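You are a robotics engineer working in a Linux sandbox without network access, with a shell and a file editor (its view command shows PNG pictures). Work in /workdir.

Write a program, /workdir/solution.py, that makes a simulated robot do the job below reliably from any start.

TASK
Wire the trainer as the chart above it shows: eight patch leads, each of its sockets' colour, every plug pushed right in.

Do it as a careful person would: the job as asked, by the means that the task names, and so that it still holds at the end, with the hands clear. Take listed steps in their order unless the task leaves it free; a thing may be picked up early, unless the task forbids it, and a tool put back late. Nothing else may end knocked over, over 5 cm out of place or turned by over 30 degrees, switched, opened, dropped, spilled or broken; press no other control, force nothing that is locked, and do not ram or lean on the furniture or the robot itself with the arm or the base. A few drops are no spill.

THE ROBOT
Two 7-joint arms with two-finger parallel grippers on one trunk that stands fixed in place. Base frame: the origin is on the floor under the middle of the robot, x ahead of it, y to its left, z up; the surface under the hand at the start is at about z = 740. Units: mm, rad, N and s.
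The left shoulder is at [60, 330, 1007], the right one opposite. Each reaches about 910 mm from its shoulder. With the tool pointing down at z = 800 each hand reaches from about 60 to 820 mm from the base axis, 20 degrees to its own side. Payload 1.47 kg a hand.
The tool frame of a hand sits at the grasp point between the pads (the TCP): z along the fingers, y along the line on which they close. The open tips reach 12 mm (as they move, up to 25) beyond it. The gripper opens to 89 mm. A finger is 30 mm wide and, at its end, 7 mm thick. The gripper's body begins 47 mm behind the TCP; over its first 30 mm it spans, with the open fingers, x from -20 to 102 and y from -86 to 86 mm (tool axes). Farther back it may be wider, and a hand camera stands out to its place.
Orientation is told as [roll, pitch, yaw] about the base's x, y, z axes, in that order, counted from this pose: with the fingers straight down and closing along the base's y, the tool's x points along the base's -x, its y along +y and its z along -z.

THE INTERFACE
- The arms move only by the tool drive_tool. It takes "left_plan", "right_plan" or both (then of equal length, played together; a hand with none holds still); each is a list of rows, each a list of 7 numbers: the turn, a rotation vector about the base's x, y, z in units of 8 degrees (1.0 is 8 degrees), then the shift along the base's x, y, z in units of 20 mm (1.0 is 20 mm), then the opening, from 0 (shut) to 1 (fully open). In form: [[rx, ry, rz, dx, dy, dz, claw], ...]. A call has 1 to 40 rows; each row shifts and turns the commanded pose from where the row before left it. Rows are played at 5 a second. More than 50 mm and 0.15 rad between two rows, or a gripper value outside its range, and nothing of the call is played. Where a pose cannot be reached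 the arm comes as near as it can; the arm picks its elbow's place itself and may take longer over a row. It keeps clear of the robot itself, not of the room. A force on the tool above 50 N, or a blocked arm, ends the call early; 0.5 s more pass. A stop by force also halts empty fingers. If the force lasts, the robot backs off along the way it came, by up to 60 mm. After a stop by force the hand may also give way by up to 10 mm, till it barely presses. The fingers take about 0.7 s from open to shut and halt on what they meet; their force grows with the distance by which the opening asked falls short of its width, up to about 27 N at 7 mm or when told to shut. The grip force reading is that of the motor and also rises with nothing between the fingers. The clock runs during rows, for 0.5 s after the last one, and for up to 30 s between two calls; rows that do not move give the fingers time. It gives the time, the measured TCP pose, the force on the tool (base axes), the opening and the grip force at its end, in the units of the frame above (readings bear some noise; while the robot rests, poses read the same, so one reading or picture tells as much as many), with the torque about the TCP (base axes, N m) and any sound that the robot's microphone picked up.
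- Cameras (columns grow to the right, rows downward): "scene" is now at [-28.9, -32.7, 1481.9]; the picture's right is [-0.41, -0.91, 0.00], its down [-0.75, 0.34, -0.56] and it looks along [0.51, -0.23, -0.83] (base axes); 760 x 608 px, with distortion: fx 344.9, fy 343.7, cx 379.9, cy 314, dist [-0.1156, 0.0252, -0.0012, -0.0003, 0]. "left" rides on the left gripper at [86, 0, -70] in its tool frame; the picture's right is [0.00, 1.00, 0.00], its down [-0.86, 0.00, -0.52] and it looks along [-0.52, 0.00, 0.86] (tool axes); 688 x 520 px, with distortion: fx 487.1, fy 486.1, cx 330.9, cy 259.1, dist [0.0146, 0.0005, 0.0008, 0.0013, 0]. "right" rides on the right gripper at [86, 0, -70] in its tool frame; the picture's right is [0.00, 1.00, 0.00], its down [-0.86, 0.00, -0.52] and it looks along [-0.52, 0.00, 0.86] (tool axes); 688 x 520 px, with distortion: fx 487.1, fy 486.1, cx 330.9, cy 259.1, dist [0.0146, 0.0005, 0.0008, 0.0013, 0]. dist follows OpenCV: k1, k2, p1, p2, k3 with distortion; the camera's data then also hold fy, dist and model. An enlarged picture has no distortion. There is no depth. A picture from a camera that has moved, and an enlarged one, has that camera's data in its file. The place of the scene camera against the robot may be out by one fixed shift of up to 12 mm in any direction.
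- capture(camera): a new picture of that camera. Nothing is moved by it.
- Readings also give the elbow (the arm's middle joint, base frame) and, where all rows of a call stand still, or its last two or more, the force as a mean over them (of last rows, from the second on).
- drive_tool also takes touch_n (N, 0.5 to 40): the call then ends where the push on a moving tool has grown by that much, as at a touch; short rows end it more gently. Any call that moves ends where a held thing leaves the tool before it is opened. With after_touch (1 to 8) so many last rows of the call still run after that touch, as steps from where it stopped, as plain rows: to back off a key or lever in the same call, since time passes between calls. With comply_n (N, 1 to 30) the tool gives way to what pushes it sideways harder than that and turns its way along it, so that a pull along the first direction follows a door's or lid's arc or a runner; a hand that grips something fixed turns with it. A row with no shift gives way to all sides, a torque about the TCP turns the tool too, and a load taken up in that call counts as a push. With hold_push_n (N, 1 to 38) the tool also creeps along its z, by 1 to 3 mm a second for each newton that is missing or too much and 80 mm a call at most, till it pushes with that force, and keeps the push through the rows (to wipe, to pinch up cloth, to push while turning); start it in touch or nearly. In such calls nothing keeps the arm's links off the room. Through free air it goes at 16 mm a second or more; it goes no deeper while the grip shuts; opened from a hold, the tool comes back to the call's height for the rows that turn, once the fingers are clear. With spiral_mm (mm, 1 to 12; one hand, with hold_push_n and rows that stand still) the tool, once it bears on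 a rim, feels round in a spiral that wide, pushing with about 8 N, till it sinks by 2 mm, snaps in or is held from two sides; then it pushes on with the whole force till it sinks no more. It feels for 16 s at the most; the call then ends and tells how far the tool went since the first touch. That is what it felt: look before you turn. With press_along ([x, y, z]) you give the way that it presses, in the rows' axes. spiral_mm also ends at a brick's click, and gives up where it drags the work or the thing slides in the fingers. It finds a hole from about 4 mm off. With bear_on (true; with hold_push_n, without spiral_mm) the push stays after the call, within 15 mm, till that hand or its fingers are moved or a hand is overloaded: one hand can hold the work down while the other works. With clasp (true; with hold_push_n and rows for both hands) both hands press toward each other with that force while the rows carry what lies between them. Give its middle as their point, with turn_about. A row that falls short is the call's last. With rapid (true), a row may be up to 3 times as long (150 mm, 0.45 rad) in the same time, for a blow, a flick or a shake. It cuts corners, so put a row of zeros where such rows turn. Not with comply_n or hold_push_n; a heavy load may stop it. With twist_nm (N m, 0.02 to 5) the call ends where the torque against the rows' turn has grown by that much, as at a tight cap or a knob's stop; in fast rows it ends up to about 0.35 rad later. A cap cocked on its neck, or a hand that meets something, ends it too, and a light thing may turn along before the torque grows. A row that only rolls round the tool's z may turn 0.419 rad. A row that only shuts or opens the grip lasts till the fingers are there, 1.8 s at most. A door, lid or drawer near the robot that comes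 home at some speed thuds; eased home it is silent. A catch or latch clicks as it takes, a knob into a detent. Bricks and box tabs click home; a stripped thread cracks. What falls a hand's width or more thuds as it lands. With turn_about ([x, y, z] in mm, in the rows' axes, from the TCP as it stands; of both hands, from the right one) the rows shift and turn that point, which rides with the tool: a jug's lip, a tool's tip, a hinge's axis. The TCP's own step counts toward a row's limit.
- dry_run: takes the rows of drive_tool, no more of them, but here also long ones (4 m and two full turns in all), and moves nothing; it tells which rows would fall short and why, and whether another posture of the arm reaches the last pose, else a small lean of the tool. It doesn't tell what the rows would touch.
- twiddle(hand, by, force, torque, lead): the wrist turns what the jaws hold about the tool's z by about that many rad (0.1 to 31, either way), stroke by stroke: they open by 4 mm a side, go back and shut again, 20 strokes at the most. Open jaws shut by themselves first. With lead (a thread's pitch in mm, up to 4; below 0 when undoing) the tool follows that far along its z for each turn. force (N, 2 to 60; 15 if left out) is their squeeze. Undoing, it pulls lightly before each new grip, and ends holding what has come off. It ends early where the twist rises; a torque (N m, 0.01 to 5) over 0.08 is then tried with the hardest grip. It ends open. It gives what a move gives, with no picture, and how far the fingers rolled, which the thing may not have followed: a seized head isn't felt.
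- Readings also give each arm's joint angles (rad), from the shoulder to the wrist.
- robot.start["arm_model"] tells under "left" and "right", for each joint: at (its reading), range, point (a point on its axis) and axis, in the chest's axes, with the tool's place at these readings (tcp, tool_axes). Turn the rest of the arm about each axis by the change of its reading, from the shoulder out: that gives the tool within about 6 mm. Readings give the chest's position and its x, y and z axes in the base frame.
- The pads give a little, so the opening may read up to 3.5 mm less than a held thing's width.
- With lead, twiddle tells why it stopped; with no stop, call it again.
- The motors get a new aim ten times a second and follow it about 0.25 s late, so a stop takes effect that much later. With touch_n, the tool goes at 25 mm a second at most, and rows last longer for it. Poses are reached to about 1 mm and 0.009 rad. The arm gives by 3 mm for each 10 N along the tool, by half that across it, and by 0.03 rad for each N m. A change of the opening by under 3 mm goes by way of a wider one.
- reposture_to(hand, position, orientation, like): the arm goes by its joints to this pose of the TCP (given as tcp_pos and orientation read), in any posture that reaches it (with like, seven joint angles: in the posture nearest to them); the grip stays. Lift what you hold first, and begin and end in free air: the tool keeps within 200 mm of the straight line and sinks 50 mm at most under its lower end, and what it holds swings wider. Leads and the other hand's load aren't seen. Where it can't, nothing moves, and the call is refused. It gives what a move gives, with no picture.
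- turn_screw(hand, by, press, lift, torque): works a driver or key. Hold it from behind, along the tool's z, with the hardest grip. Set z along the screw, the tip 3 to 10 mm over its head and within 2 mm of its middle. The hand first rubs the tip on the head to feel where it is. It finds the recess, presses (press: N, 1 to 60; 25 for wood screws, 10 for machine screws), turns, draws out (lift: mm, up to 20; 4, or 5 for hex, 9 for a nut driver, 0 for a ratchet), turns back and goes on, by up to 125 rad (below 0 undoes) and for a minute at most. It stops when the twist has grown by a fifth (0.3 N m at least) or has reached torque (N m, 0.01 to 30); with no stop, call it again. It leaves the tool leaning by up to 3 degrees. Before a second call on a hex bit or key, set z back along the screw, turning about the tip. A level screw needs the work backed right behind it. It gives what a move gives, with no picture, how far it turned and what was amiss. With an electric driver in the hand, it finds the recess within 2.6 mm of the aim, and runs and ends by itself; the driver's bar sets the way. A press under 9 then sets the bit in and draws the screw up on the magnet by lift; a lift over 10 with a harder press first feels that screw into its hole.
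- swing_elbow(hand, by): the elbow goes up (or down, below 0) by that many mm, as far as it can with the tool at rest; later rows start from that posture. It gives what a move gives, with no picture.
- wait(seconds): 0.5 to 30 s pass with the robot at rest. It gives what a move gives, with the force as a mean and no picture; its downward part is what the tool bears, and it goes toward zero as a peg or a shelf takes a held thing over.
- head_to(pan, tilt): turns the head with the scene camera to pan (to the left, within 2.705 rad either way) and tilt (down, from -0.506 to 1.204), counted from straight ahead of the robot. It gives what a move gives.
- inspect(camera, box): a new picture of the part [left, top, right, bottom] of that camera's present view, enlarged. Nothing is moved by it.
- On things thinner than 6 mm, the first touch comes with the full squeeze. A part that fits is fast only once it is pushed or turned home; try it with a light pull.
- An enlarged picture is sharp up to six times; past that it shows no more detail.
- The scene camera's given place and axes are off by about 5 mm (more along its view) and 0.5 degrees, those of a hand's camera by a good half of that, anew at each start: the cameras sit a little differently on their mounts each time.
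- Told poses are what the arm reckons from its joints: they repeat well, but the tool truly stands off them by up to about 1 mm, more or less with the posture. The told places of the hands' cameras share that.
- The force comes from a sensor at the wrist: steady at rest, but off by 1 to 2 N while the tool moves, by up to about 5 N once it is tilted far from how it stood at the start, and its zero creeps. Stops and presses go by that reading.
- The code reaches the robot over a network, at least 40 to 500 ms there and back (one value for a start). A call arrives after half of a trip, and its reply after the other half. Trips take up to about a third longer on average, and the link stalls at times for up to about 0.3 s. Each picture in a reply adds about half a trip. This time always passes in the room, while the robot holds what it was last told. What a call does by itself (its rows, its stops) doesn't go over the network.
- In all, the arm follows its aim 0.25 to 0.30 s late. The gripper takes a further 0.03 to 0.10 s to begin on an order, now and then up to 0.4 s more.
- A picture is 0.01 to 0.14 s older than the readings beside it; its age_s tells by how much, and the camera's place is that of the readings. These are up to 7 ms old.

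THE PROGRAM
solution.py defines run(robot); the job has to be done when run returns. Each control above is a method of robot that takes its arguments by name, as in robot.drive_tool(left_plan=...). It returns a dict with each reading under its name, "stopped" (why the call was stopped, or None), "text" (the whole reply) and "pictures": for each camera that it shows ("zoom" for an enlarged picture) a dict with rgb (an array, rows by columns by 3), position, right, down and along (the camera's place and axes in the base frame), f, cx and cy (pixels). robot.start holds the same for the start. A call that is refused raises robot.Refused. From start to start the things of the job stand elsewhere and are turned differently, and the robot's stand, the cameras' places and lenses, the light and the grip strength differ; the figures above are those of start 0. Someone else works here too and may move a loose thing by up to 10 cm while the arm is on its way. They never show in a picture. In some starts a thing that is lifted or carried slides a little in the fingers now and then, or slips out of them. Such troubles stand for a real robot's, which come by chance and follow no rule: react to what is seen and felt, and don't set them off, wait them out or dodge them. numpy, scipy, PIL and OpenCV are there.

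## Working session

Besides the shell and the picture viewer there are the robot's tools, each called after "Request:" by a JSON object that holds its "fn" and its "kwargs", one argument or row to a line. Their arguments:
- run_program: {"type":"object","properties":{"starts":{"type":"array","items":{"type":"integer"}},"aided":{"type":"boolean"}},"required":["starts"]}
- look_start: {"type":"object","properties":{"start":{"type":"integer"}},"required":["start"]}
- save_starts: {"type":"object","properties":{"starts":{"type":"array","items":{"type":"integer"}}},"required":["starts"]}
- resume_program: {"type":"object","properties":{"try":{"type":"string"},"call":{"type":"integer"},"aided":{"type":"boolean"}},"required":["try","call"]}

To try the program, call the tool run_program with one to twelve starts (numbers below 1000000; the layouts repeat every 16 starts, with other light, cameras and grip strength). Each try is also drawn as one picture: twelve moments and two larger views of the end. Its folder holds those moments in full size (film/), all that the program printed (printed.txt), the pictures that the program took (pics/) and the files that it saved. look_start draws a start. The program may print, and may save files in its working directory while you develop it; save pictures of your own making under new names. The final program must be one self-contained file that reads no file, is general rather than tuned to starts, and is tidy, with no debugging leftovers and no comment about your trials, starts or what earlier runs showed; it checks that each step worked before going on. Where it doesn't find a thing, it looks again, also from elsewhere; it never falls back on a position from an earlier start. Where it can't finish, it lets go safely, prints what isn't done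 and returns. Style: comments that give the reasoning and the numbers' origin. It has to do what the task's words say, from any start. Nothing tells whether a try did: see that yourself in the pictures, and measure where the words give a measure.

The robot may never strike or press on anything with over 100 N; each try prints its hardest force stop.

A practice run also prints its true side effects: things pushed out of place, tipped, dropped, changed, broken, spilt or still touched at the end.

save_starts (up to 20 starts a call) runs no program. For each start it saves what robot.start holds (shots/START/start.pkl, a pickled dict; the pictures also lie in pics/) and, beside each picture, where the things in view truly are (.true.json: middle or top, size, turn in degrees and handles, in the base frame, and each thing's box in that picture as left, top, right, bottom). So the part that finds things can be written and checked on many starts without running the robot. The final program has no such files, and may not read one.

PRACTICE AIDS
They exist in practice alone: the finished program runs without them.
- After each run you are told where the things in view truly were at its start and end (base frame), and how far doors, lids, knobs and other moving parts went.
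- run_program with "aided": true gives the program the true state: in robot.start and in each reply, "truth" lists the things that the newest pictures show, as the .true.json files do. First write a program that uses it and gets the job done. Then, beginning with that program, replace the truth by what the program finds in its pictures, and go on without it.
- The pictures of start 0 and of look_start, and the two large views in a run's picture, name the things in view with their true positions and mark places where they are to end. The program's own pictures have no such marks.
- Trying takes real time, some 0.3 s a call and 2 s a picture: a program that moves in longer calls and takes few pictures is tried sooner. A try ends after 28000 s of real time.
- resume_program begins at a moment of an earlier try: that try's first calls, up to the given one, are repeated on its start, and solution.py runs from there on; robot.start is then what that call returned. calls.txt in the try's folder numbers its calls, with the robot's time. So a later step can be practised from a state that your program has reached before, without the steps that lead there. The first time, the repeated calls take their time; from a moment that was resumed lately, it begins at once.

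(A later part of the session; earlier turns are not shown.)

```bash
cd /workdir && cat src/10_geometry.py src/20_arm.py src/30_camera.py
```

```text
import itertools

import numpy as np
import cv2
from scipy import ndimage
from scipy.optimize import least_squares
from scipy.spatial.transform import Rotation

UP = np.array([0.0, 0.0, 1.0])
TOOL_DOWN = np.diag([-1.0, 1.0, -1.0])   # tool axes (columns) at roll = pitch = yaw = 0
HANDS = ("left", "right")
OTHER, SIDE = {"left": "right", "right": "left"}, {"left": 1, "right": -1}
BENCH_Z = 740.0                          # from the task: where to begin seeking the trainer

# The trainer and its bench, measured from camera pictures (mm). The bench frame has its origin
# on the bench under the middle of the sloping face, x toward the wall, y to the left, z up.
PITCH, ROW_GAP, RING_R = 42.0, 84.0, 9.0
FACE_Z = 90.0                            # height of the face's middle
FACE_N = np.array([-1.0, 0.0, 1.0]) / np.sqrt(2)     # the face slopes at 45 degrees
FACE_UP = np.array([1.0, 0.0, 1.0]) / np.sqrt(2)
BOX_FRONT, BOX_BACK, BOX_SIDE, BOX_TOP = -68.0, 120.0, 184.0, 159.0
BENCH_FRONT, BENCH_BACK, BENCH_SIDE = -255.0, 240.0, 728.0
# The chart is a board behind the trainer that leans back by 22 degrees.
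CHART_FOOT, CHART_UP, CHART_SIDE = np.array([121.0, 0.0, 150.0]), np.array([0.375, 0.0, 0.927]), 210.0
# Sockets 0-7 are the upper row and 8-15 the lower one, each from left to right.
SOCKETS = np.array([FACE_Z * UP + row * ROW_GAP * FACE_UP + [0, (3.5 - i) * PITCH, 0]
                    for row in (0.5, -0.5) for i in range(8)])

# A plug, along its axis from the front face of its body (mm), measured from close pictures.
PIN_LEN, BODY_LEN, PLUG_LEN, BODY_R, TAIL_R = 16.0, 31.0, 42.0, 6.5, 2.8
CORD_LEN = 280.0

# The lower corner of a nearly shut finger pad on the camera's side, in the tool frame.
PAD_CORNER = np.array([15.0, 0.0, 25.0])
FULL_OPEN = 89.0


def unit(v):
    v = np.asarray(v, float)
    return v / np.linalg.norm(v, axis=-1, keepdims=True)


def turn(axis, degrees):
    return Rotation.from_rotvec(unit(axis) * np.radians(degrees)).as_matrix()


def angle_between(Ra, Rb):
    return Rotation.from_matrix(Ra @ Rb.T).magnitude()


def hold_frame(pin, back, slant):
    """Tool axes that hold a plug pointing along `pin`, with the hand on the side `back` of it
    and `slant` degrees between pin and fingers. The camera is then behind the plug."""
    pin = unit(pin)
    back = unit(back - pin * (back @ pin))
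    c, s = np.cos(np.radians(slant)), np.sin(np.radians(slant))
    z, x = c * pin - s * back, -s * pin - c * back
    return np.column_stack([x, np.cross(z, x), z])


def line_of_poses(a, b, step=15.0, step_rad=0.08):
    """Evenly spaced poses (position, axes) after a, up to and including b."""
    rv = Rotation.from_matrix(b[1] @ a[1].T).as_rotvec()
    n = max(1, int(np.ceil(max(np.linalg.norm(b[0] - a[0]) / step, np.linalg.norm(rv) / step_rad))))
    return [(a[0] + (b[0] - a[0]) * k / n, Rotation.from_rotvec(rv * k / n).as_matrix() @ a[1])
            for k in range(1, n + 1)]


class Bench:
    """Where the bench frame lies in the robot's base frame."""

    def __init__(self, origin, yaw):
        self.origin, self.yaw = np.array(origin, float), float(yaw)
        self.axes = turn(UP, np.degrees(yaw))

    def point(self, p):
        return self.origin + np.asarray(p, float) @ self.axes.T

    def way(self, d):
        return np.asarray(d, float) @ self.axes.T

    def local(self, p):
        return (np.asarray(p, float) - self.origin) @ self.axes

    @staticmethod
    def trainer_gap(q):
        """Distance of bench-frame points from the trainer's case (negative inside)."""
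        over_face = (q - FACE_Z * UP) @ FACE_N
        profile = np.maximum.reduce([over_face, BOX_FRONT - q[..., 0], q[..., 0] - BOX_BACK,
                                     q[..., 2] - BOX_TOP])
        side = np.abs(q[..., 1]) - BOX_SIDE
        return np.where((profile > 0) & (side > 0), np.hypot(profile, side), np.maximum(profile, side))

    def gap(self, p):
        """Distance of base-frame points from bench top, trainer, chart, back wall and left wall."""
        q = self.local(p)
        chart = np.hypot(np.maximum((q - CHART_FOOT) @ np.cross(CHART_UP, [0, 1, 0]), 0),
                         np.maximum(np.abs(q[..., 1]) - CHART_SIDE, 0))
        return np.minimum.reduce([q[..., 2], BENCH_BACK - 10 - q[..., 0], BENCH_SIDE - q[..., 1],
                                  self.trainer_gap(q), chart - 10])


class Arm:
    """Kinematics of one arm from robot.start["arm_model"], with spheres for its bulk.

    drive_tool solves the joints locally and stalls at a joint's end, so postures are chosen here."""

    # Spheres: (index of the joint that carries it, offset from that joint's point with all joints
    # at zero, radius). The radii are generous guesses from the scene camera's view of the arm.
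    LINK_BALLS = [(1, (0, 0, 110), 68), (1, (0, 0, 200), 62), (3, (0, 0, 0), 100),
                  (3, (-77, 0, 95), 68), (3, (-77, 0, 180), 55), (3, (-77, 0, 260), 62),
                  (4, (0, 0, 0), 80), (5, (-76, 0, 0), 58), (5, (-76, 0, 60), 48)]
    # Spheres in the tool frame: flange, body, cable box, knuckles, camera and its bracket, fingers.
    HAND_BALLS = [((0, 0, -140), 42), ((0, 22, -100), 38), ((0, -22, -100), 38),
                  ((0, 50, -125), 25), ((0, -50, -125), 25), ((0, 30, -55), 22), ((0, -30, -55), 22),
                  ((86, 0, -72), 22), ((60, 0, -105), 16), ((0, 0, -15), 20), ((0, 0, 10), 10)]

    def __init__(self, start, hand):
        model, chest = start["arm_model"][hand], np.array(start["chest position"], float)
        self.hand = hand
        self.limits = np.array(model["range"], float)
        # Beyond these the wrist folds into the forearm, and the forearm into the upper arm.
        self.limits[5, 1] = min(self.limits[5, 1], 2.45)
        self.limits[3, 1] = min(self.limits[3, 1], 3.0)
        self._set(np.array(model["point"]) + chest, unit(model["axis"]), np.array(model["tcp"]) + chest,
                  Rotation.from_matrix(np.array(model["tool_axes"]).T).as_matrix())
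        tcp, axes, points, joint_axes, _ = self.chain(-np.array([model["at"]], float))
        self._set(points[0], joint_axes[0], tcp[0], axes[0])
        self.shoulder = self.points[0]
        self.radii = np.array([b[2] for b in self.LINK_BALLS] + [b[1] for b in self.HAND_BALLS], float)
        self.rng = np.random.default_rng(1)

    def _set(self, points, axes, tcp, tool):
        self.points, self.axes, self.tcp, self.tool = points, axes, tcp, tool
        self.skew = [np.cross(np.eye(3), a) for a in axes]

    def chain(self, Q):
        """For postures Q (n x 7): TCP, tool axes, joint points, joint axes and link rotations."""
        R, t = np.broadcast_to(np.eye(3), (len(Q), 3, 3)), np.zeros((len(Q), 3))
        points, axes, links = [], [], []
        sin, cos = np.sin(Q), np.cos(Q)
        for i, K in enumerate(self.skew):
            p = R @ self.points[i] + t
            points.append(p)
            axes.append(R @ self.axes[i])
            R = R @ (np.eye(3) + sin[:, i, None, None] * K + (1 - cos[:, i, None, None]) * (K @ K))
            t = p - R @ self.points[i]
            links.append(R)
        return R @ self.tcp + t, R @ self.tool, np.stack(points, 1), np.stack(axes, 1), links

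    def pose(self, q):
        tcp, axes = self.chain(np.array([q], float))[:2]
        return tcp[0], axes[0]

    def balls(self, Q):
        tcp, axes, points, _, links = self.chain(Q)
        return np.stack([points[:, j] + links[j] @ np.array(o, float) for j, o, _ in self.LINK_BALLS]
                        + [tcp + axes @ np.array(o, float) for o, _ in self.HAND_BALLS], 1)

    @staticmethod
    def _jacobian(tcp, points, axes):
        # Lengths count in units of 300 mm, so that they weigh about as much as radians.
        return np.concatenate([np.cross(axes, tcp[:, None] - points) / 300, axes], 2).transpose(0, 2, 1)

    def solve(self, pose, Q, rounds=40):
        """Damped least squares from each posture of Q. Returns the postures and which arrived."""
        Q = np.array(Q, float)
        low, high = self.limits[:, 0] + 0.06, self.limits[:, 1] - 0.06
        for _ in range(rounds + 1):
            tcp, R, points, axes, _ = self.chain(Q)
            miss = np.hstack([(pose[0] - tcp) / 300,
                              Rotation.from_matrix(pose[1] @ R.transpose(0, 2, 1)).as_rotvec()])
            size = np.linalg.norm(miss, axis=1, keepdims=True)
            if size.max() < 5e-4:
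                break
            J = self._jacobian(tcp, points, axes)
            # A joint near its end is moved less, and the spare freedom is used to lead it away.
            near = np.clip(1 - (high - Q) / 0.4, 0, 1) - np.clip(1 - (Q - low) / 0.4, 0, 1)
            away = -0.25 * near * np.abs(near) * np.minimum(1, 8 * size)
            W = J * (1.02 - np.abs(near) ** 2)[:, None]
            want = miss * np.minimum(1, 0.5 / (size + 1e-9)) - (J @ away[..., None])[..., 0]
            dual = np.linalg.solve(W @ J.transpose(0, 2, 1) + 4e-4 * np.eye(6), want[..., None])
            step = away + (W.transpose(0, 2, 1) @ dual)[..., 0]
            Q = np.clip(Q + step / np.maximum(1, np.abs(step).max(1, keepdims=True) / 0.6), low, high)
        return Q, size[:, 0] < 2e-3

    def postures(self, pose, near=None, count=48):
        """A spread of postures that reach the pose."""
        if np.linalg.norm(pose[0] - 247 * pose[1][:, 2] - self.shoulder) > 725:
            return np.zeros((0, 7))     # the wrist, 247 mm behind the TCP, is out of reach
        seeds = self.rng.uniform([-2.6, -1.2, -2.6, 1.0, -3, -1.3, -3], [2.6, 1.2, 2.6, 2.5, 3, 1.9, 3], (count, 7))
        if near is not None:
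            seeds[:count // 3] = near + self.rng.normal(size=(count // 3, 7)) * 0.45
            seeds[0] = near
        Q, ok = self.solve(pose, np.clip(seeds, *self.limits.T))
        return Q[ok]

    def follow(self, Q, poses):
        """Carry postures along a line of poses. Returns all steps (poses x n x 7) and which got through."""
        steps, good = [], np.ones(len(Q), bool)
        for pose in poses:
            nxt, ok = self.solve(pose, Q, 8)
            good &= ok & (np.abs(nxt - Q).max(1) < 0.45)
            Q = nxt
            steps.append(Q)
        return np.array(steps), good

    def strain(self, Q):
        """A cost that grows near the ends of the joints and near singular postures."""
        tcp, _, points, axes, _ = self.chain(Q)
        weakest = np.linalg.svd(self._jacobian(tcp, points, axes), compute_uv=False)[:, -1]
        room = np.minimum(Q - self.limits[:, 0], self.limits[:, 1] - Q)
        return (6 * (np.clip(1 - room / 0.45, 0, 1) ** 2).sum(1)
                + 8 * np.clip(1 - weakest / 0.25, 0, 1) ** 2)

    def clearance(self, Q, bench, other=None):
        """Per posture: how far the links, and how far the hand, stay from the room and the robot."""
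        B, r, n = self.balls(Q), self.radii, len(self.LINK_BALLS)
        gap = bench.gap(B) if bench is not None else B[..., 2] - 900
        # The mast of the head stands at x = -100; the arm's own column is under its shoulder.
        gap = np.minimum(gap, np.hypot(B[..., 0] + 100, B[..., 1]) - np.where(B[..., 2] > 1350, 130, 60))
        column = B[:, 3:] - self.shoulder
        column[..., 2] = np.maximum(column[..., 2], 0)
        gap[:, 3:] = np.minimum(gap[:, 3:], np.linalg.norm(column, axis=2) - 85)
        upper = np.linalg.norm(B[:, 6:, None] - B[:, None, :3], axis=3) - r[:3]
        gap[:, 6:] = np.minimum(gap[:, 6:], upper.min(2))
        fore = np.linalg.norm(B[:, n:, None] - B[:, None, 3:6], axis=3) - r[3:6]
        gap[:, n:] = np.minimum(gap[:, n:], fore.min(2) + 10)
        if other is not None:
            gap = np.minimum(gap, (np.linalg.norm(B[:, :, None] - other[0], axis=3) - other[1]).min(2) - 15)
        gap -= r
        return gap[:, :n].min(1), gap[:, n:].min(1)

    def bulk(self, q):
        """Centres and radii of the whole arm at a posture, as an obstacle for the other one."""
        column = self.shoulder + np.outer([0, -120, -240], UP)
        return np.vstack([self.balls(np.array([q], float))[0], column]), np.r_[self.radii, 105, 70, 70]


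class View:
    """One picture with its camera's place, for going between pixels and the base frame."""

    def __init__(self, picture):
        self.rgb = np.asarray(picture["rgb"], np.uint8)
        self.eye = np.array(picture["position"], float)
        self.axes = np.column_stack([picture["right"], picture["down"], picture["along"]]).astype(float)
        self.K = np.array([[picture["f"], 0, picture["cx"]],
                           [0, picture.get("fy", picture["f"]), picture["cy"]], [0, 0, 1.0]])
        self.dist = np.array(picture.get("dist", np.zeros(5)), float)
        self.size = np.array(self.rgb.shape[1::-1])
        self.fingers = []       # corners of the solids of the camera's own gripper
        self._colours = None

    def project(self, points):
        p = (np.asarray(points, float) - self.eye) @ self.axes
        n = p[..., :2] / np.maximum(p[..., 2:], 1e-3)
        r2 = np.minimum((n ** 2).sum(-1, keepdims=True), 3.0)
        k1, k2, p1, p2, k3 = self.dist
        x, y = n[..., :1], n[..., 1:]
        n = n * (1 + r2 * (k1 + r2 * (k2 + r2 * k3))) + (r2 < 3.0) * np.concatenate(
            [2 * p1 * x * y + p2 * (r2 + 2 * x * x), p1 * (r2 + 2 * y * y) + 2 * p2 * x * y], -1)
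        return np.clip(n * np.diag(self.K)[:2] + self.K[:2, 2], -1e4, 1e4)

    def shows(self, points, margin=0):
        uv = self.project(points)
        return ((uv >= margin) & (uv <= self.size - 1 - margin)).all(-1)

    def rays(self, pixels):
        n = cv2.undistortPoints(np.asarray(pixels, float).reshape(-1, 1, 2), self.K, self.dist)[:, 0]
        return unit(np.column_stack([n, np.ones(len(n))]) @ self.axes.T)

    def on_plane(self, pixels, point, normal=UP):
        d = self.rays(pixels)
        return self.eye + d * (((point - self.eye) @ normal) / (d @ normal))[:, None]

    def sample(self, image, points):
        """Values of an image at the pixels of base-frame points (a x b x 3); 0 outside it."""
        uv = self.project(points).astype(np.float32)
        return cv2.remap(image, uv[..., 0], uv[..., 1], cv2.INTER_LINEAR)

    def colours(self):
        """For each lead colour, how surely (0 to 1) each pixel has it."""
        if self._colours is None:
            self._colours = colour_maps(self.rgb)
        return self._colours


# Hue (degrees), hue tolerance and least saturation of each colour. Bench, walls and the trainer's
# case stay under these saturations once the picture's colour cast is taken out.
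COLOURS = {"red": (0, 22, 0.42), "yellow": (47, 17, 0.45), "green": (140, 35, 0.33), "blue": (217, 20, 0.52)}


def colour_maps(rgb):
    image = cv2.GaussianBlur(rgb.astype(np.float32), (0, 0), 0.7)
    few = image[::6, ::6].reshape(-1, 3)
    few = few[(few.min(1) > 0.55 * few.max(1)) & (few.max(1) > 50)]
    if len(few) > 100:
        grey = np.median(few / few.mean(1, keepdims=True), axis=0)
        image = image / grey.astype(np.float32) ** 0.7
    hue, sat, val = cv2.split(cv2.cvtColor(image / 255, cv2.COLOR_RGB2HSV))
    lit = np.clip((val - 0.09) / 0.05, 0, 1)
    return {name: (np.clip((tol - np.abs((hue - h + 180) % 360 - 180)) / 8 + 0.5, 0, 1)
                   * np.clip((sat - s) / 0.24 + 0.5, 0, 1) * lit).astype(np.float32)
            for name, (h, tol, s) in COLOURS.items()}


class Mount:
    """The true place of a hand camera on its gripper. The told one is out by a few mm, which is
    more than a socket allows; the open fingers, whose place is known, show by how much."""

    def __init__(self, picture, pose):
        view = View(picture)
        self.eye, self.axes = (view.eye - pose[0]) @ pose[1], pose[1].T @ view.axes
        self.known = False

    def view(self, picture, pose, width):
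        view = View(picture)
        view.eye, view.axes = pose[0] + pose[1] @ self.eye, pose[1] @ self.axes
        tip = 25 - 13 * (width / FULL_OPEN) ** 3        # the fingers swing back as they open
        view.fingers = [pose[0] + np.array([(x, side * (width / 2 + y), tip - z) for x in (-16, 16)
                                            for y, z in ((-1, -1), (8, -1), (24, 42), (-6, 42), (24, 70), (-6, 70))])
                        @ pose[1].T for side in (-1, 1)]
        return view

    @staticmethod
    def finger_edges(width):
        """Outline edges of the open fingers in the tool frame: two ends and a point off the finger.
        They are the fingertip, the pad's end and the pad's far side."""
        edges = []
        for s in (-1, 1):
            y = s * width / 2
            edges += [((15.0, y + s * 3, 11.4), (15.0, y + s * 6, 11.4), (15.0, y + s * 4, 20)),
                      ((6.0, y, 11.4), (-9.0, y, 11.4), (0, y - s * 8, 11.4)),
                      ((-14.5, y, 5.0), (-14.5, y, -7.0), (-14.5, y - s * 8, 0))]
        return np.array(edges)

    def learn(self, picture, width):
        """Fit place and roll to the fingers' outline. False if the background is too dark for it."""
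        view = View(picture)
        grey = cv2.GaussianBlur(view.rgb.max(2).astype(np.float32), (0, 0), 0.8)
        edges = self.finger_edges(width)
        along = np.linspace(0, 1, 9)[:, None]

        def outline(x):
            view.eye, view.axes = self.eye + x[:3], self.axes @ turn(UP, x[3])
            uv = view.project(edges)
            normal = unit((uv[:, 1] - uv[:, 0])[:, ::-1] * [1, -1])
            normal *= np.sign(((uv[:, 2] - uv[:, 0]) * normal).sum(1))[:, None]
            return uv[:, None, 0] + along * (uv[:, None, 1] - uv[:, None, 0]), normal

        def pick(image, uv):
            return cv2.remap(image, *uv.astype(np.float32).transpose(2, 0, 1), cv2.INTER_LINEAR)

        # A coarse search for the offset that puts dark inside the outline and light outside it.
        dark = cv2.GaussianBlur((grey < 0.5 * np.percentile(grey, 60)).astype(np.float32), (0, 0), 2.0)
        normal = outline(np.zeros(4))[1]
        steps = np.arange(-7, 7.1, 0.7)
        tries = np.array([self.axes @ (a, b, c) for a in steps for b in steps for c in steps[::2]])
        uv = view.project(edges[None, :, :2].mean(2) - tries[:, None])
        x = np.r_[tries[(pick(dark, uv - 3 * normal) - pick(dark, uv + 3 * normal)).sum(1).argmax()], 0]
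        for span in (7, 4):
            spots, normal = outline(x)
            t = np.arange(-span, span + 0.1, 0.5)
            uv = (spots[:, :, None] + t[:, None] * normal[:, None, None]).reshape(-1, len(t), 2)
            slope = np.gradient(pick(grey, uv), axis=1)
            weight = np.clip(slope - 0.6 * slope.max(1, keepdims=True), 0, None) + 1e-9
            found = ((uv * weight[..., None]).sum(1) / weight.sum(1, keepdims=True)).reshape(spots.shape)
            sharp = (slope.max(1) > 3).reshape(spots.shape[:2])

            def misfit(x):
                spots, normal = outline(x)
                return np.r_[(((spots - found) * normal[:, None]).sum(2) * sharp).ravel(), x[3]]

            fit = least_squares(misfit, x, loss="soft_l1", f_scale=0.5)
            x = fit.x
        good = sharp & (np.abs(fit.fun[:-1]).reshape(sharp.shape) < 1.2)
        if good.sum(1).min() < 5:
            return False
        self.eye, self.axes, self.known = self.eye + x[:3], self.axes @ turn(UP, x[3]), True
        return True
```

```bash
cd /workdir && cat src/40_trainer.py src/45_plugs.py
```

```text
def round_blobs(view):
    """Pixel centres of the filled round patches of any lead colour."""
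    found = []
    for chance in view.colours().values():
        for outline in cv2.findContours((chance > 0.5).astype(np.uint8), cv2.RETR_EXTERNAL, cv2.CHAIN_APPROX_NONE)[0]:
            if len(outline) >= 10:
                centre, (a, b), _ = cv2.fitEllipse(outline)
                if a * b > 8 and min(a, b) > 0.5 * max(a, b) \
                        and abs(cv2.contourArea(outline) / (np.pi * a * b / 4) - 1) < 0.12:
                    found.append(centre)
    return np.array(found).reshape(-1, 2)


def find_trainer(view, bench_z):
    """The bench frame from the grid of sockets in a wide picture, or None."""
    blobs = round_blobs(view)
    if len(blobs) < 12:
        return None
    # Every blob is tried as every socket, at each turn of the trainer.
    best = (0, None, None)
    for yaw in np.radians(np.arange(-45, 46, 3)):
        grid = Bench(np.zeros(3), yaw).point(SOCKETS)
        origins = np.vstack([view.on_plane(blobs, (bench_z + g[2]) * UP) - g for g in grid])
        gaps = np.linalg.norm(view.project(origins[:, None] + grid)[:, :, None] - blobs, axis=3).min(2)
        gaps *= np.linalg.norm(origins - view.eye, axis=1)[:, None] / view.K[0, 0]
        score = np.clip(15 - gaps, 0, None).sum(1)
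        if score.max() > best[0]:
            best = (score.max(), origins[score.argmax()], yaw)
    if best[1] is None:
        return None
    x = np.r_[best[1], best[2]]
    for limit in (15, 6):
        gaps = np.linalg.norm(view.project(Bench(x[:3], x[3]).point(SOCKETS))[:, None] - blobs, axis=2)
        seen = gaps.min(1) * np.linalg.norm(x[:3] - view.eye) / view.K[0, 0] < limit
        # With an end column unseen the grid could as well lie one pitch further on.
        if seen.sum() < 12 or not seen[[0, 8]].any() or not seen[[7, 15]].any():
            return None
        match = blobs[gaps.argmin(1)[seen]]
        x = least_squares(lambda x: (view.project(Bench(x[:3], x[3]).point(SOCKETS[seen])) - match).ravel(),
                          x, loss="soft_l1", x_scale=[1, 1, 1, 0.01]).x
    return Bench(x[:3], x[3])


def socket_colours(view, bench):
    """The colour of each socket's ring, None where it is hidden."""
    t = np.linspace(0, 2 * np.pi, 16, endpoint=False)[:, None]
    rings = bench.point(SOCKETS[:, None] + 5.8 * (np.cos(t) * FACE_UP + np.sin(t) * [0, 1, 0]))
    share = np.array([view.sample(chance, rings).mean(1) for chance in view.colours().values()])
    return [list(COLOURS)[s.argmax()] if s.max() > 0.55 else None for s in share.T]


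def face_patch(view, bench, image, centre, half, step):
    """A square of the trainer's face, seen straight on: rows go up the slope, columns to the left."""
    t = np.arange(-half, half + step / 2, step)
    return view.sample(image, bench.point(centre + t[:, None, None] * FACE_UP + t[None, :, None] * [0, 1, 0])), t


def find_ring(view, bench, socket, colour, reach=9.0):
    """Where a socket's ring lies on the face as this picture shows it (bench frame), or None.
    A lead or a finger may cover up to about a third of its rim."""
    step = 0.3
    if colour is None or not view.shows(bench.point(SOCKETS[socket]), 20):
        return None
    patch, t = face_patch(view, bench, view.colours()[colour], SOCKETS[socket], reach + 13, step)
    k = np.arange(-40, 41) * step
    r = np.hypot(k[:, None], k)
    band, beyond = (r > 4.0) & (r < RING_R - 0.5), (r > RING_R + 0.7) & (r < 12)
    score = cv2.filter2D(patch, -1, (band / band.sum() - beyond / beyond.sum()).astype(np.float32))
    score[np.hypot(t[:, None], t) > reach] = -1
    if score.max() < 0.45:
        return None
    centre = np.array(np.unravel_index(score.argmax(), score.shape), float)
    # The rim, where the colour falls to half, is sampled all round and a circle is fitted to it.
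    a = np.linspace(0, 2 * np.pi, 60, endpoint=False)
    ways, radii = np.column_stack([np.cos(a), np.sin(a)]), np.arange(RING_R - 2.4, RING_R + 2.41, 0.2)
    spokes = ndimage.map_coordinates(patch, (centre + ways[:, None] * radii[:, None] / step).transpose(2, 0, 1), order=1)
    clean = (spokes[:, :4].min(1) > 0.6) & (spokes[:, -4:].max(1) < 0.3)
    if clean.sum() < 36:
        return None
    rim = radii[0] + 0.2 * ((spokes > 0.5).sum(1) - 0.5)
    fit = least_squares(lambda x: (ways @ x[:2] + x[2] - rim)[clean], [0, 0, RING_R], loss="cauchy", f_scale=0.2)
    if (np.abs(fit.fun) < 0.4).sum() < 34 or abs(fit.x[2] - RING_R) > 0.9:
        return None
    up, left = t[0] + centre * step + fit.x[:2]
    return SOCKETS[socket] + up * FACE_UP + [0, left, 0]


def ring_pixels(view, bench, colours, sockets=range(16), reach=9.0):
    """{socket: pixel} for the rings that a hand camera's picture shows clearly."""
    rings = {s: find_ring(view, bench, s, colours[s], reach) for s in sockets}
    return {s: view.project(bench.point(p)) for s, p in rings.items() if p is not None}


def refit_bench(bench, sightings, free_yaw=True):
    """The bench frame that best fits [(view, {socket: pixel})], held lightly to the old one."""
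    def misfit(x):
        trial = Bench(x[:3], x[3])
        off = [(view.project(trial.point(SOCKETS[list(seen)])) - np.array(list(seen.values()))).ravel()
               for view, seen in sightings if seen]
        return np.concatenate(off + [(x[:3] - bench.origin) * 0.05, [(x[3] - bench.yaw) * (5 if free_yaw else 500)]])

    x = least_squares(misfit, np.r_[bench.origin, bench.yaw], loss="soft_l1", x_scale=[1, 1, 1, 0.01]).x
    return Bench(x[:3], x[3])


def read_chart(view, bench, colours):
    """The (upper socket, lower socket) pairs that the chart joins, or None if it can't be read.

    The chart draws the sockets as two rows of eight dots in the trainer's order, and each lead as
    a straight line in its colour. It is read in its own plane, at 1 mm a pixel."""
    left, up = np.arange(230, -230, -1.0), np.arange(330, 0, -1.0)
    board = bench.point(CHART_FOOT + up[:, None, None] * CHART_UP + left[None, :, None] * [0, 1, 0])
    maps = {name: view.sample(chance, board) for name, chance in view.colours().items()}
    disc = cv2.getStructuringElement(cv2.MORPH_ELLIPSE, (17, 17)).astype(np.float32)
    dots = []
    for name, chance in maps.items():
        # Lines fill under half of a 17 mm disc, even where they cross. The key's bars pass for
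        # dots, but they come below the sixteen real ones.
        labels, n = ndimage.label(cv2.filter2D(chance, -1, disc / disc.sum()) > 0.6)
        dots += [(*ndimage.center_of_mass(labels == k), name) for k in range(1, n + 1)]
    dots.sort(key=lambda d: d[0])
    if len(dots) < 16:
        return None
    dots = sorted(dots[:8], key=lambda d: d[1]) + sorted(dots[8:16], key=lambda d: d[1])
    if [d[2] for d in dots] != list(colours):
        return None
    pairs, t = [], np.linspace(0.15, 0.85, 50)[:, None]
    for upper in range(8):
        drawn = {}
        near = ndimage.maximum_filter(maps[colours[upper]], 5)
        for lower in range(8, 16):
            if colours[lower] == colours[upper]:
                line = np.array(dots[upper][:2]) * (1 - t) + np.array(dots[lower][:2]) * t
                drawn[lower] = (ndimage.map_coordinates(near, line.T, order=1) > 0.2).mean()
        lower = max(drawn, key=drawn.get)
        if drawn.pop(lower) < 0.75 or max(drawn.values(), default=0) > 0.6:
            return None
        pairs.append((upper, lower))
    return pairs if len({lower for _, lower in pairs}) == 8 else None


class Plug:
    """A plug: its colour, the middle of its body's front face and the way its pin points."""

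    def __init__(self, colour, face, pin, outline=1.0):
        self.colour, self.face, self.pin = colour, np.array(face, float), unit(pin)
        self.outline = outline      # share of its outline that the picture showed clearly
        self.crowding = 0.0

    def at(self, behind):
        return self.face - np.multiply.outer(behind, self.pin)

    def rims(self):
        """Points on the rims of body and cone; the plug's outline is their hull."""
        t = np.linspace(0, 2 * np.pi, 20, endpoint=False)[:, None]
        side = unit(np.cross(self.pin, [0.01, 0.02, 1]))
        ring = np.cos(t) * side + np.sin(t) * np.cross(side, self.pin)
        return np.vstack([self.at(0) + BODY_R * ring, self.at(BODY_LEN) + BODY_R * ring,
                          self.at(PLUG_LEN) + TAIL_R * ring])


def fit_plug(view, place, x, spread, reaches=(3.5, 2.0, 1.5)):
    """Fit the outline of the plug place(x) to its colour's edges. x is held to its first value
    within `spread`; `reaches` (mm) is how far edges are sought in each round. Returns x and the plug."""
    first = x = np.array(x, float)
    plug = place(x)
    chance = view.colours()[plug.colour]
    scale = view.K[0, 0] / ((plug.at(15) - view.eye) @ view.axes[:, 2])      # pixels to the mm
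    for reach in reaches:
        uv = view.project(place(x).rims())
        hull = cv2.convexHull(uv.astype(np.float32), returnPoints=False)[:, 0]
        sides = uv[np.roll(hull, -1)] - uv[hull]
        ends = np.r_[0, np.cumsum(np.linalg.norm(sides, axis=1))]
        along = (np.arange(80) + 0.5) / 80 * ends[-1]
        k = np.searchsorted(ends, along) - 1
        share = ((along - ends[k]) / (ends[k + 1] - ends[k]))[:, None]

        def outline(x):
            uv = view.project(place(x).rims())
            return uv[hull[k]] * (1 - share) + uv[np.roll(hull, -1)[k]] * share

        spots = outline(x)
        normal = unit(sides[k][:, ::-1] * [1, -1])
        normal *= np.sign(((spots - spots.mean(0)) * normal).sum(1))[:, None]
        t = np.linspace(-1, 1, 29) * max(reach * scale, 3.0)
        profile = cv2.remap(chance, *(spots[:, None] + t[:, None] * normal[:, None]).astype(np.float32)
                            .transpose(2, 0, 1), cv2.INTER_LINEAR)
        # Only stretches with the colour inside and none outside count: the cord, or another
        # plug of the same colour, spoils the rest.
        clean = (profile[:, :3].min(1) > 0.55) & (profile[:, -3:].max(1) < 0.35)
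        edge = t[0] + (t[1] - t[0]) * (np.clip(2 * profile - 0.5, 0, 1).sum(1) - 0.5)
        found = spots + edge[:, None] * normal

        def misfit(v):
            # The last unknown widens the outline all round, as blur does to a patch of colour.
            off = (((outline(v[:-1]) - found) * normal).sum(1) + v[-1]) / max(0.4 * scale, 0.7)
            return np.r_[off * clean, (v[:-1] - first) / spread, v[-1] / 0.5]

        fit = least_squares(misfit, np.r_[x, 0], loss="soft_l1", max_nfev=12)
        x = fit.x[:-1]
    plug = place(x)
    plug.outline = (clean & (np.abs(fit.fun[:80]) < 2)).mean()
    return x, plug


def hull_mask(view, solids):
    """The pixels covered by convex solids, each given by its corners."""
    mask = np.zeros(view.rgb.shape[:2], np.uint8)
    for corners in solids:
        corners = corners[(corners - view.eye) @ view.axes[:, 2] > 5]
        if len(corners) > 2:
            cv2.fillConvexPoly(mask, cv2.convexHull(view.project(corners).astype(np.int32)), 1)
    return mask


def hidden_mask(view, bench, plugged):
    """Where a picture doesn't show the bench top: trainer, plugs in it, chart and own fingers."""
    profile = [(BOX_FRONT, 0), (BOX_FRONT, 23), (68, BOX_TOP), (BOX_BACK, BOX_TOP), (BOX_BACK, 0)]
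    solids = [bench.point([(x, y, z) for x, z in profile for y in np.linspace(-BOX_SIDE, BOX_SIDE, 9)]),
              bench.point([CHART_FOOT + u * CHART_UP + [0, y, 0] for u in np.linspace(0, 330, 9)
                           for y in np.linspace(-CHART_SIDE, CHART_SIDE, 9)])]
    solids += [bench.point(Plug(None, SOCKETS[s], -FACE_N).rims()) for s in plugged]
    return hull_mask(view, solids + view.fingers)


def lying_plugs(view, bench, plugged=(), colours=COLOURS):
    """The plugs that lie on the bench in a picture."""
    x, y = np.meshgrid(np.arange(BENCH_FRONT - 40, BENCH_BACK, 1.0), np.arange(-650, 650, 1.0), indexing="ij")
    plane = bench.point(np.stack([x, y, np.full_like(x, BODY_R)], -1))
    uv = view.project(plane).astype(np.float32)
    free = 1 - hidden_mask(view, bench, plugged)
    # Points of a plug seen from above (mm behind its face, mm to the side): body and cone, and
    # round about it. What differs between its two ends tells which way it points.
    body = [(a, s) for a in range(2, 31, 4) for s in (-4, 0, 4)]
    rear = [(a, s) for a in (34, 37) for s in (-2, 2)] + [(a, 0) for a in (40, 43, 46)]
    around = [(a, s) for a in range(3, 31, 5) for s in (-11, 11)]
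    bare = [(-6, s) for s in (-4, 0, 4)] + [(-9, 0), (-12, 0)] + [(a, s) for a in (41, 45) for s in (-7, 7)]
    points = np.array(body + rear + around + bare, float) - [BODY_LEN / 2, 0]
    weights = np.concatenate([[w / len(p)] * len(p) for p, w in ((body, 0.7), (rear, 0.3), (around, -0.3), (bare, -0.3))])
    angles = np.radians(np.arange(0, 360, 7.5))
    ways = np.column_stack([np.cos(angles), np.sin(angles)])
    offsets = np.rint(-points[:, :1] * ways[:, None] + points[:, 1:] * ways[:, None, ::-1] * [-1, 1]).astype(int)
    plugs = []
    for colour in colours:
        flat = cv2.remap(view.colours()[colour] * free, uv[..., 0], uv[..., 1], cv2.INTER_LINEAR)
        thick = cv2.blur(flat, (7, 7)) > 0.7        # a cord alone is too thin for this
        cells = np.argwhere(thick[::2, ::2]) * 2
        if not 0 < len(cells) < 20000:
            continue
        flat = np.pad(flat, 45)
        score = np.array([flat[cells[:, :1] + o[:, 0] + 45, cells[:, 1:] + o[:, 1] + 45] @ weights for o in offsets])
        best, taken = score.max(0), []
        for k in np.argsort(-best):
            if best[k] < 0.6:
                break
            middle = plane[tuple(cells[k])]
            if any(np.linalg.norm(p.at(np.arange(-4, 44, 3.0)) - middle, axis=1).min() < 9.5 for p in taken):
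                continue

            def place(v):
                pin = bench.way([np.cos(v[2]), np.sin(v[2]), 0])
                return Plug(colour, middle + [v[0], v[1], 0] + pin * BODY_LEN / 2, pin)

            taken.append(fit_plug(view, place, [0, 0, angles[score[:, k].argmax()]], [3, 3, 0.15])[1])
        plugs += [p for p in taken if p.outline > 0.4]
    return plugs
```

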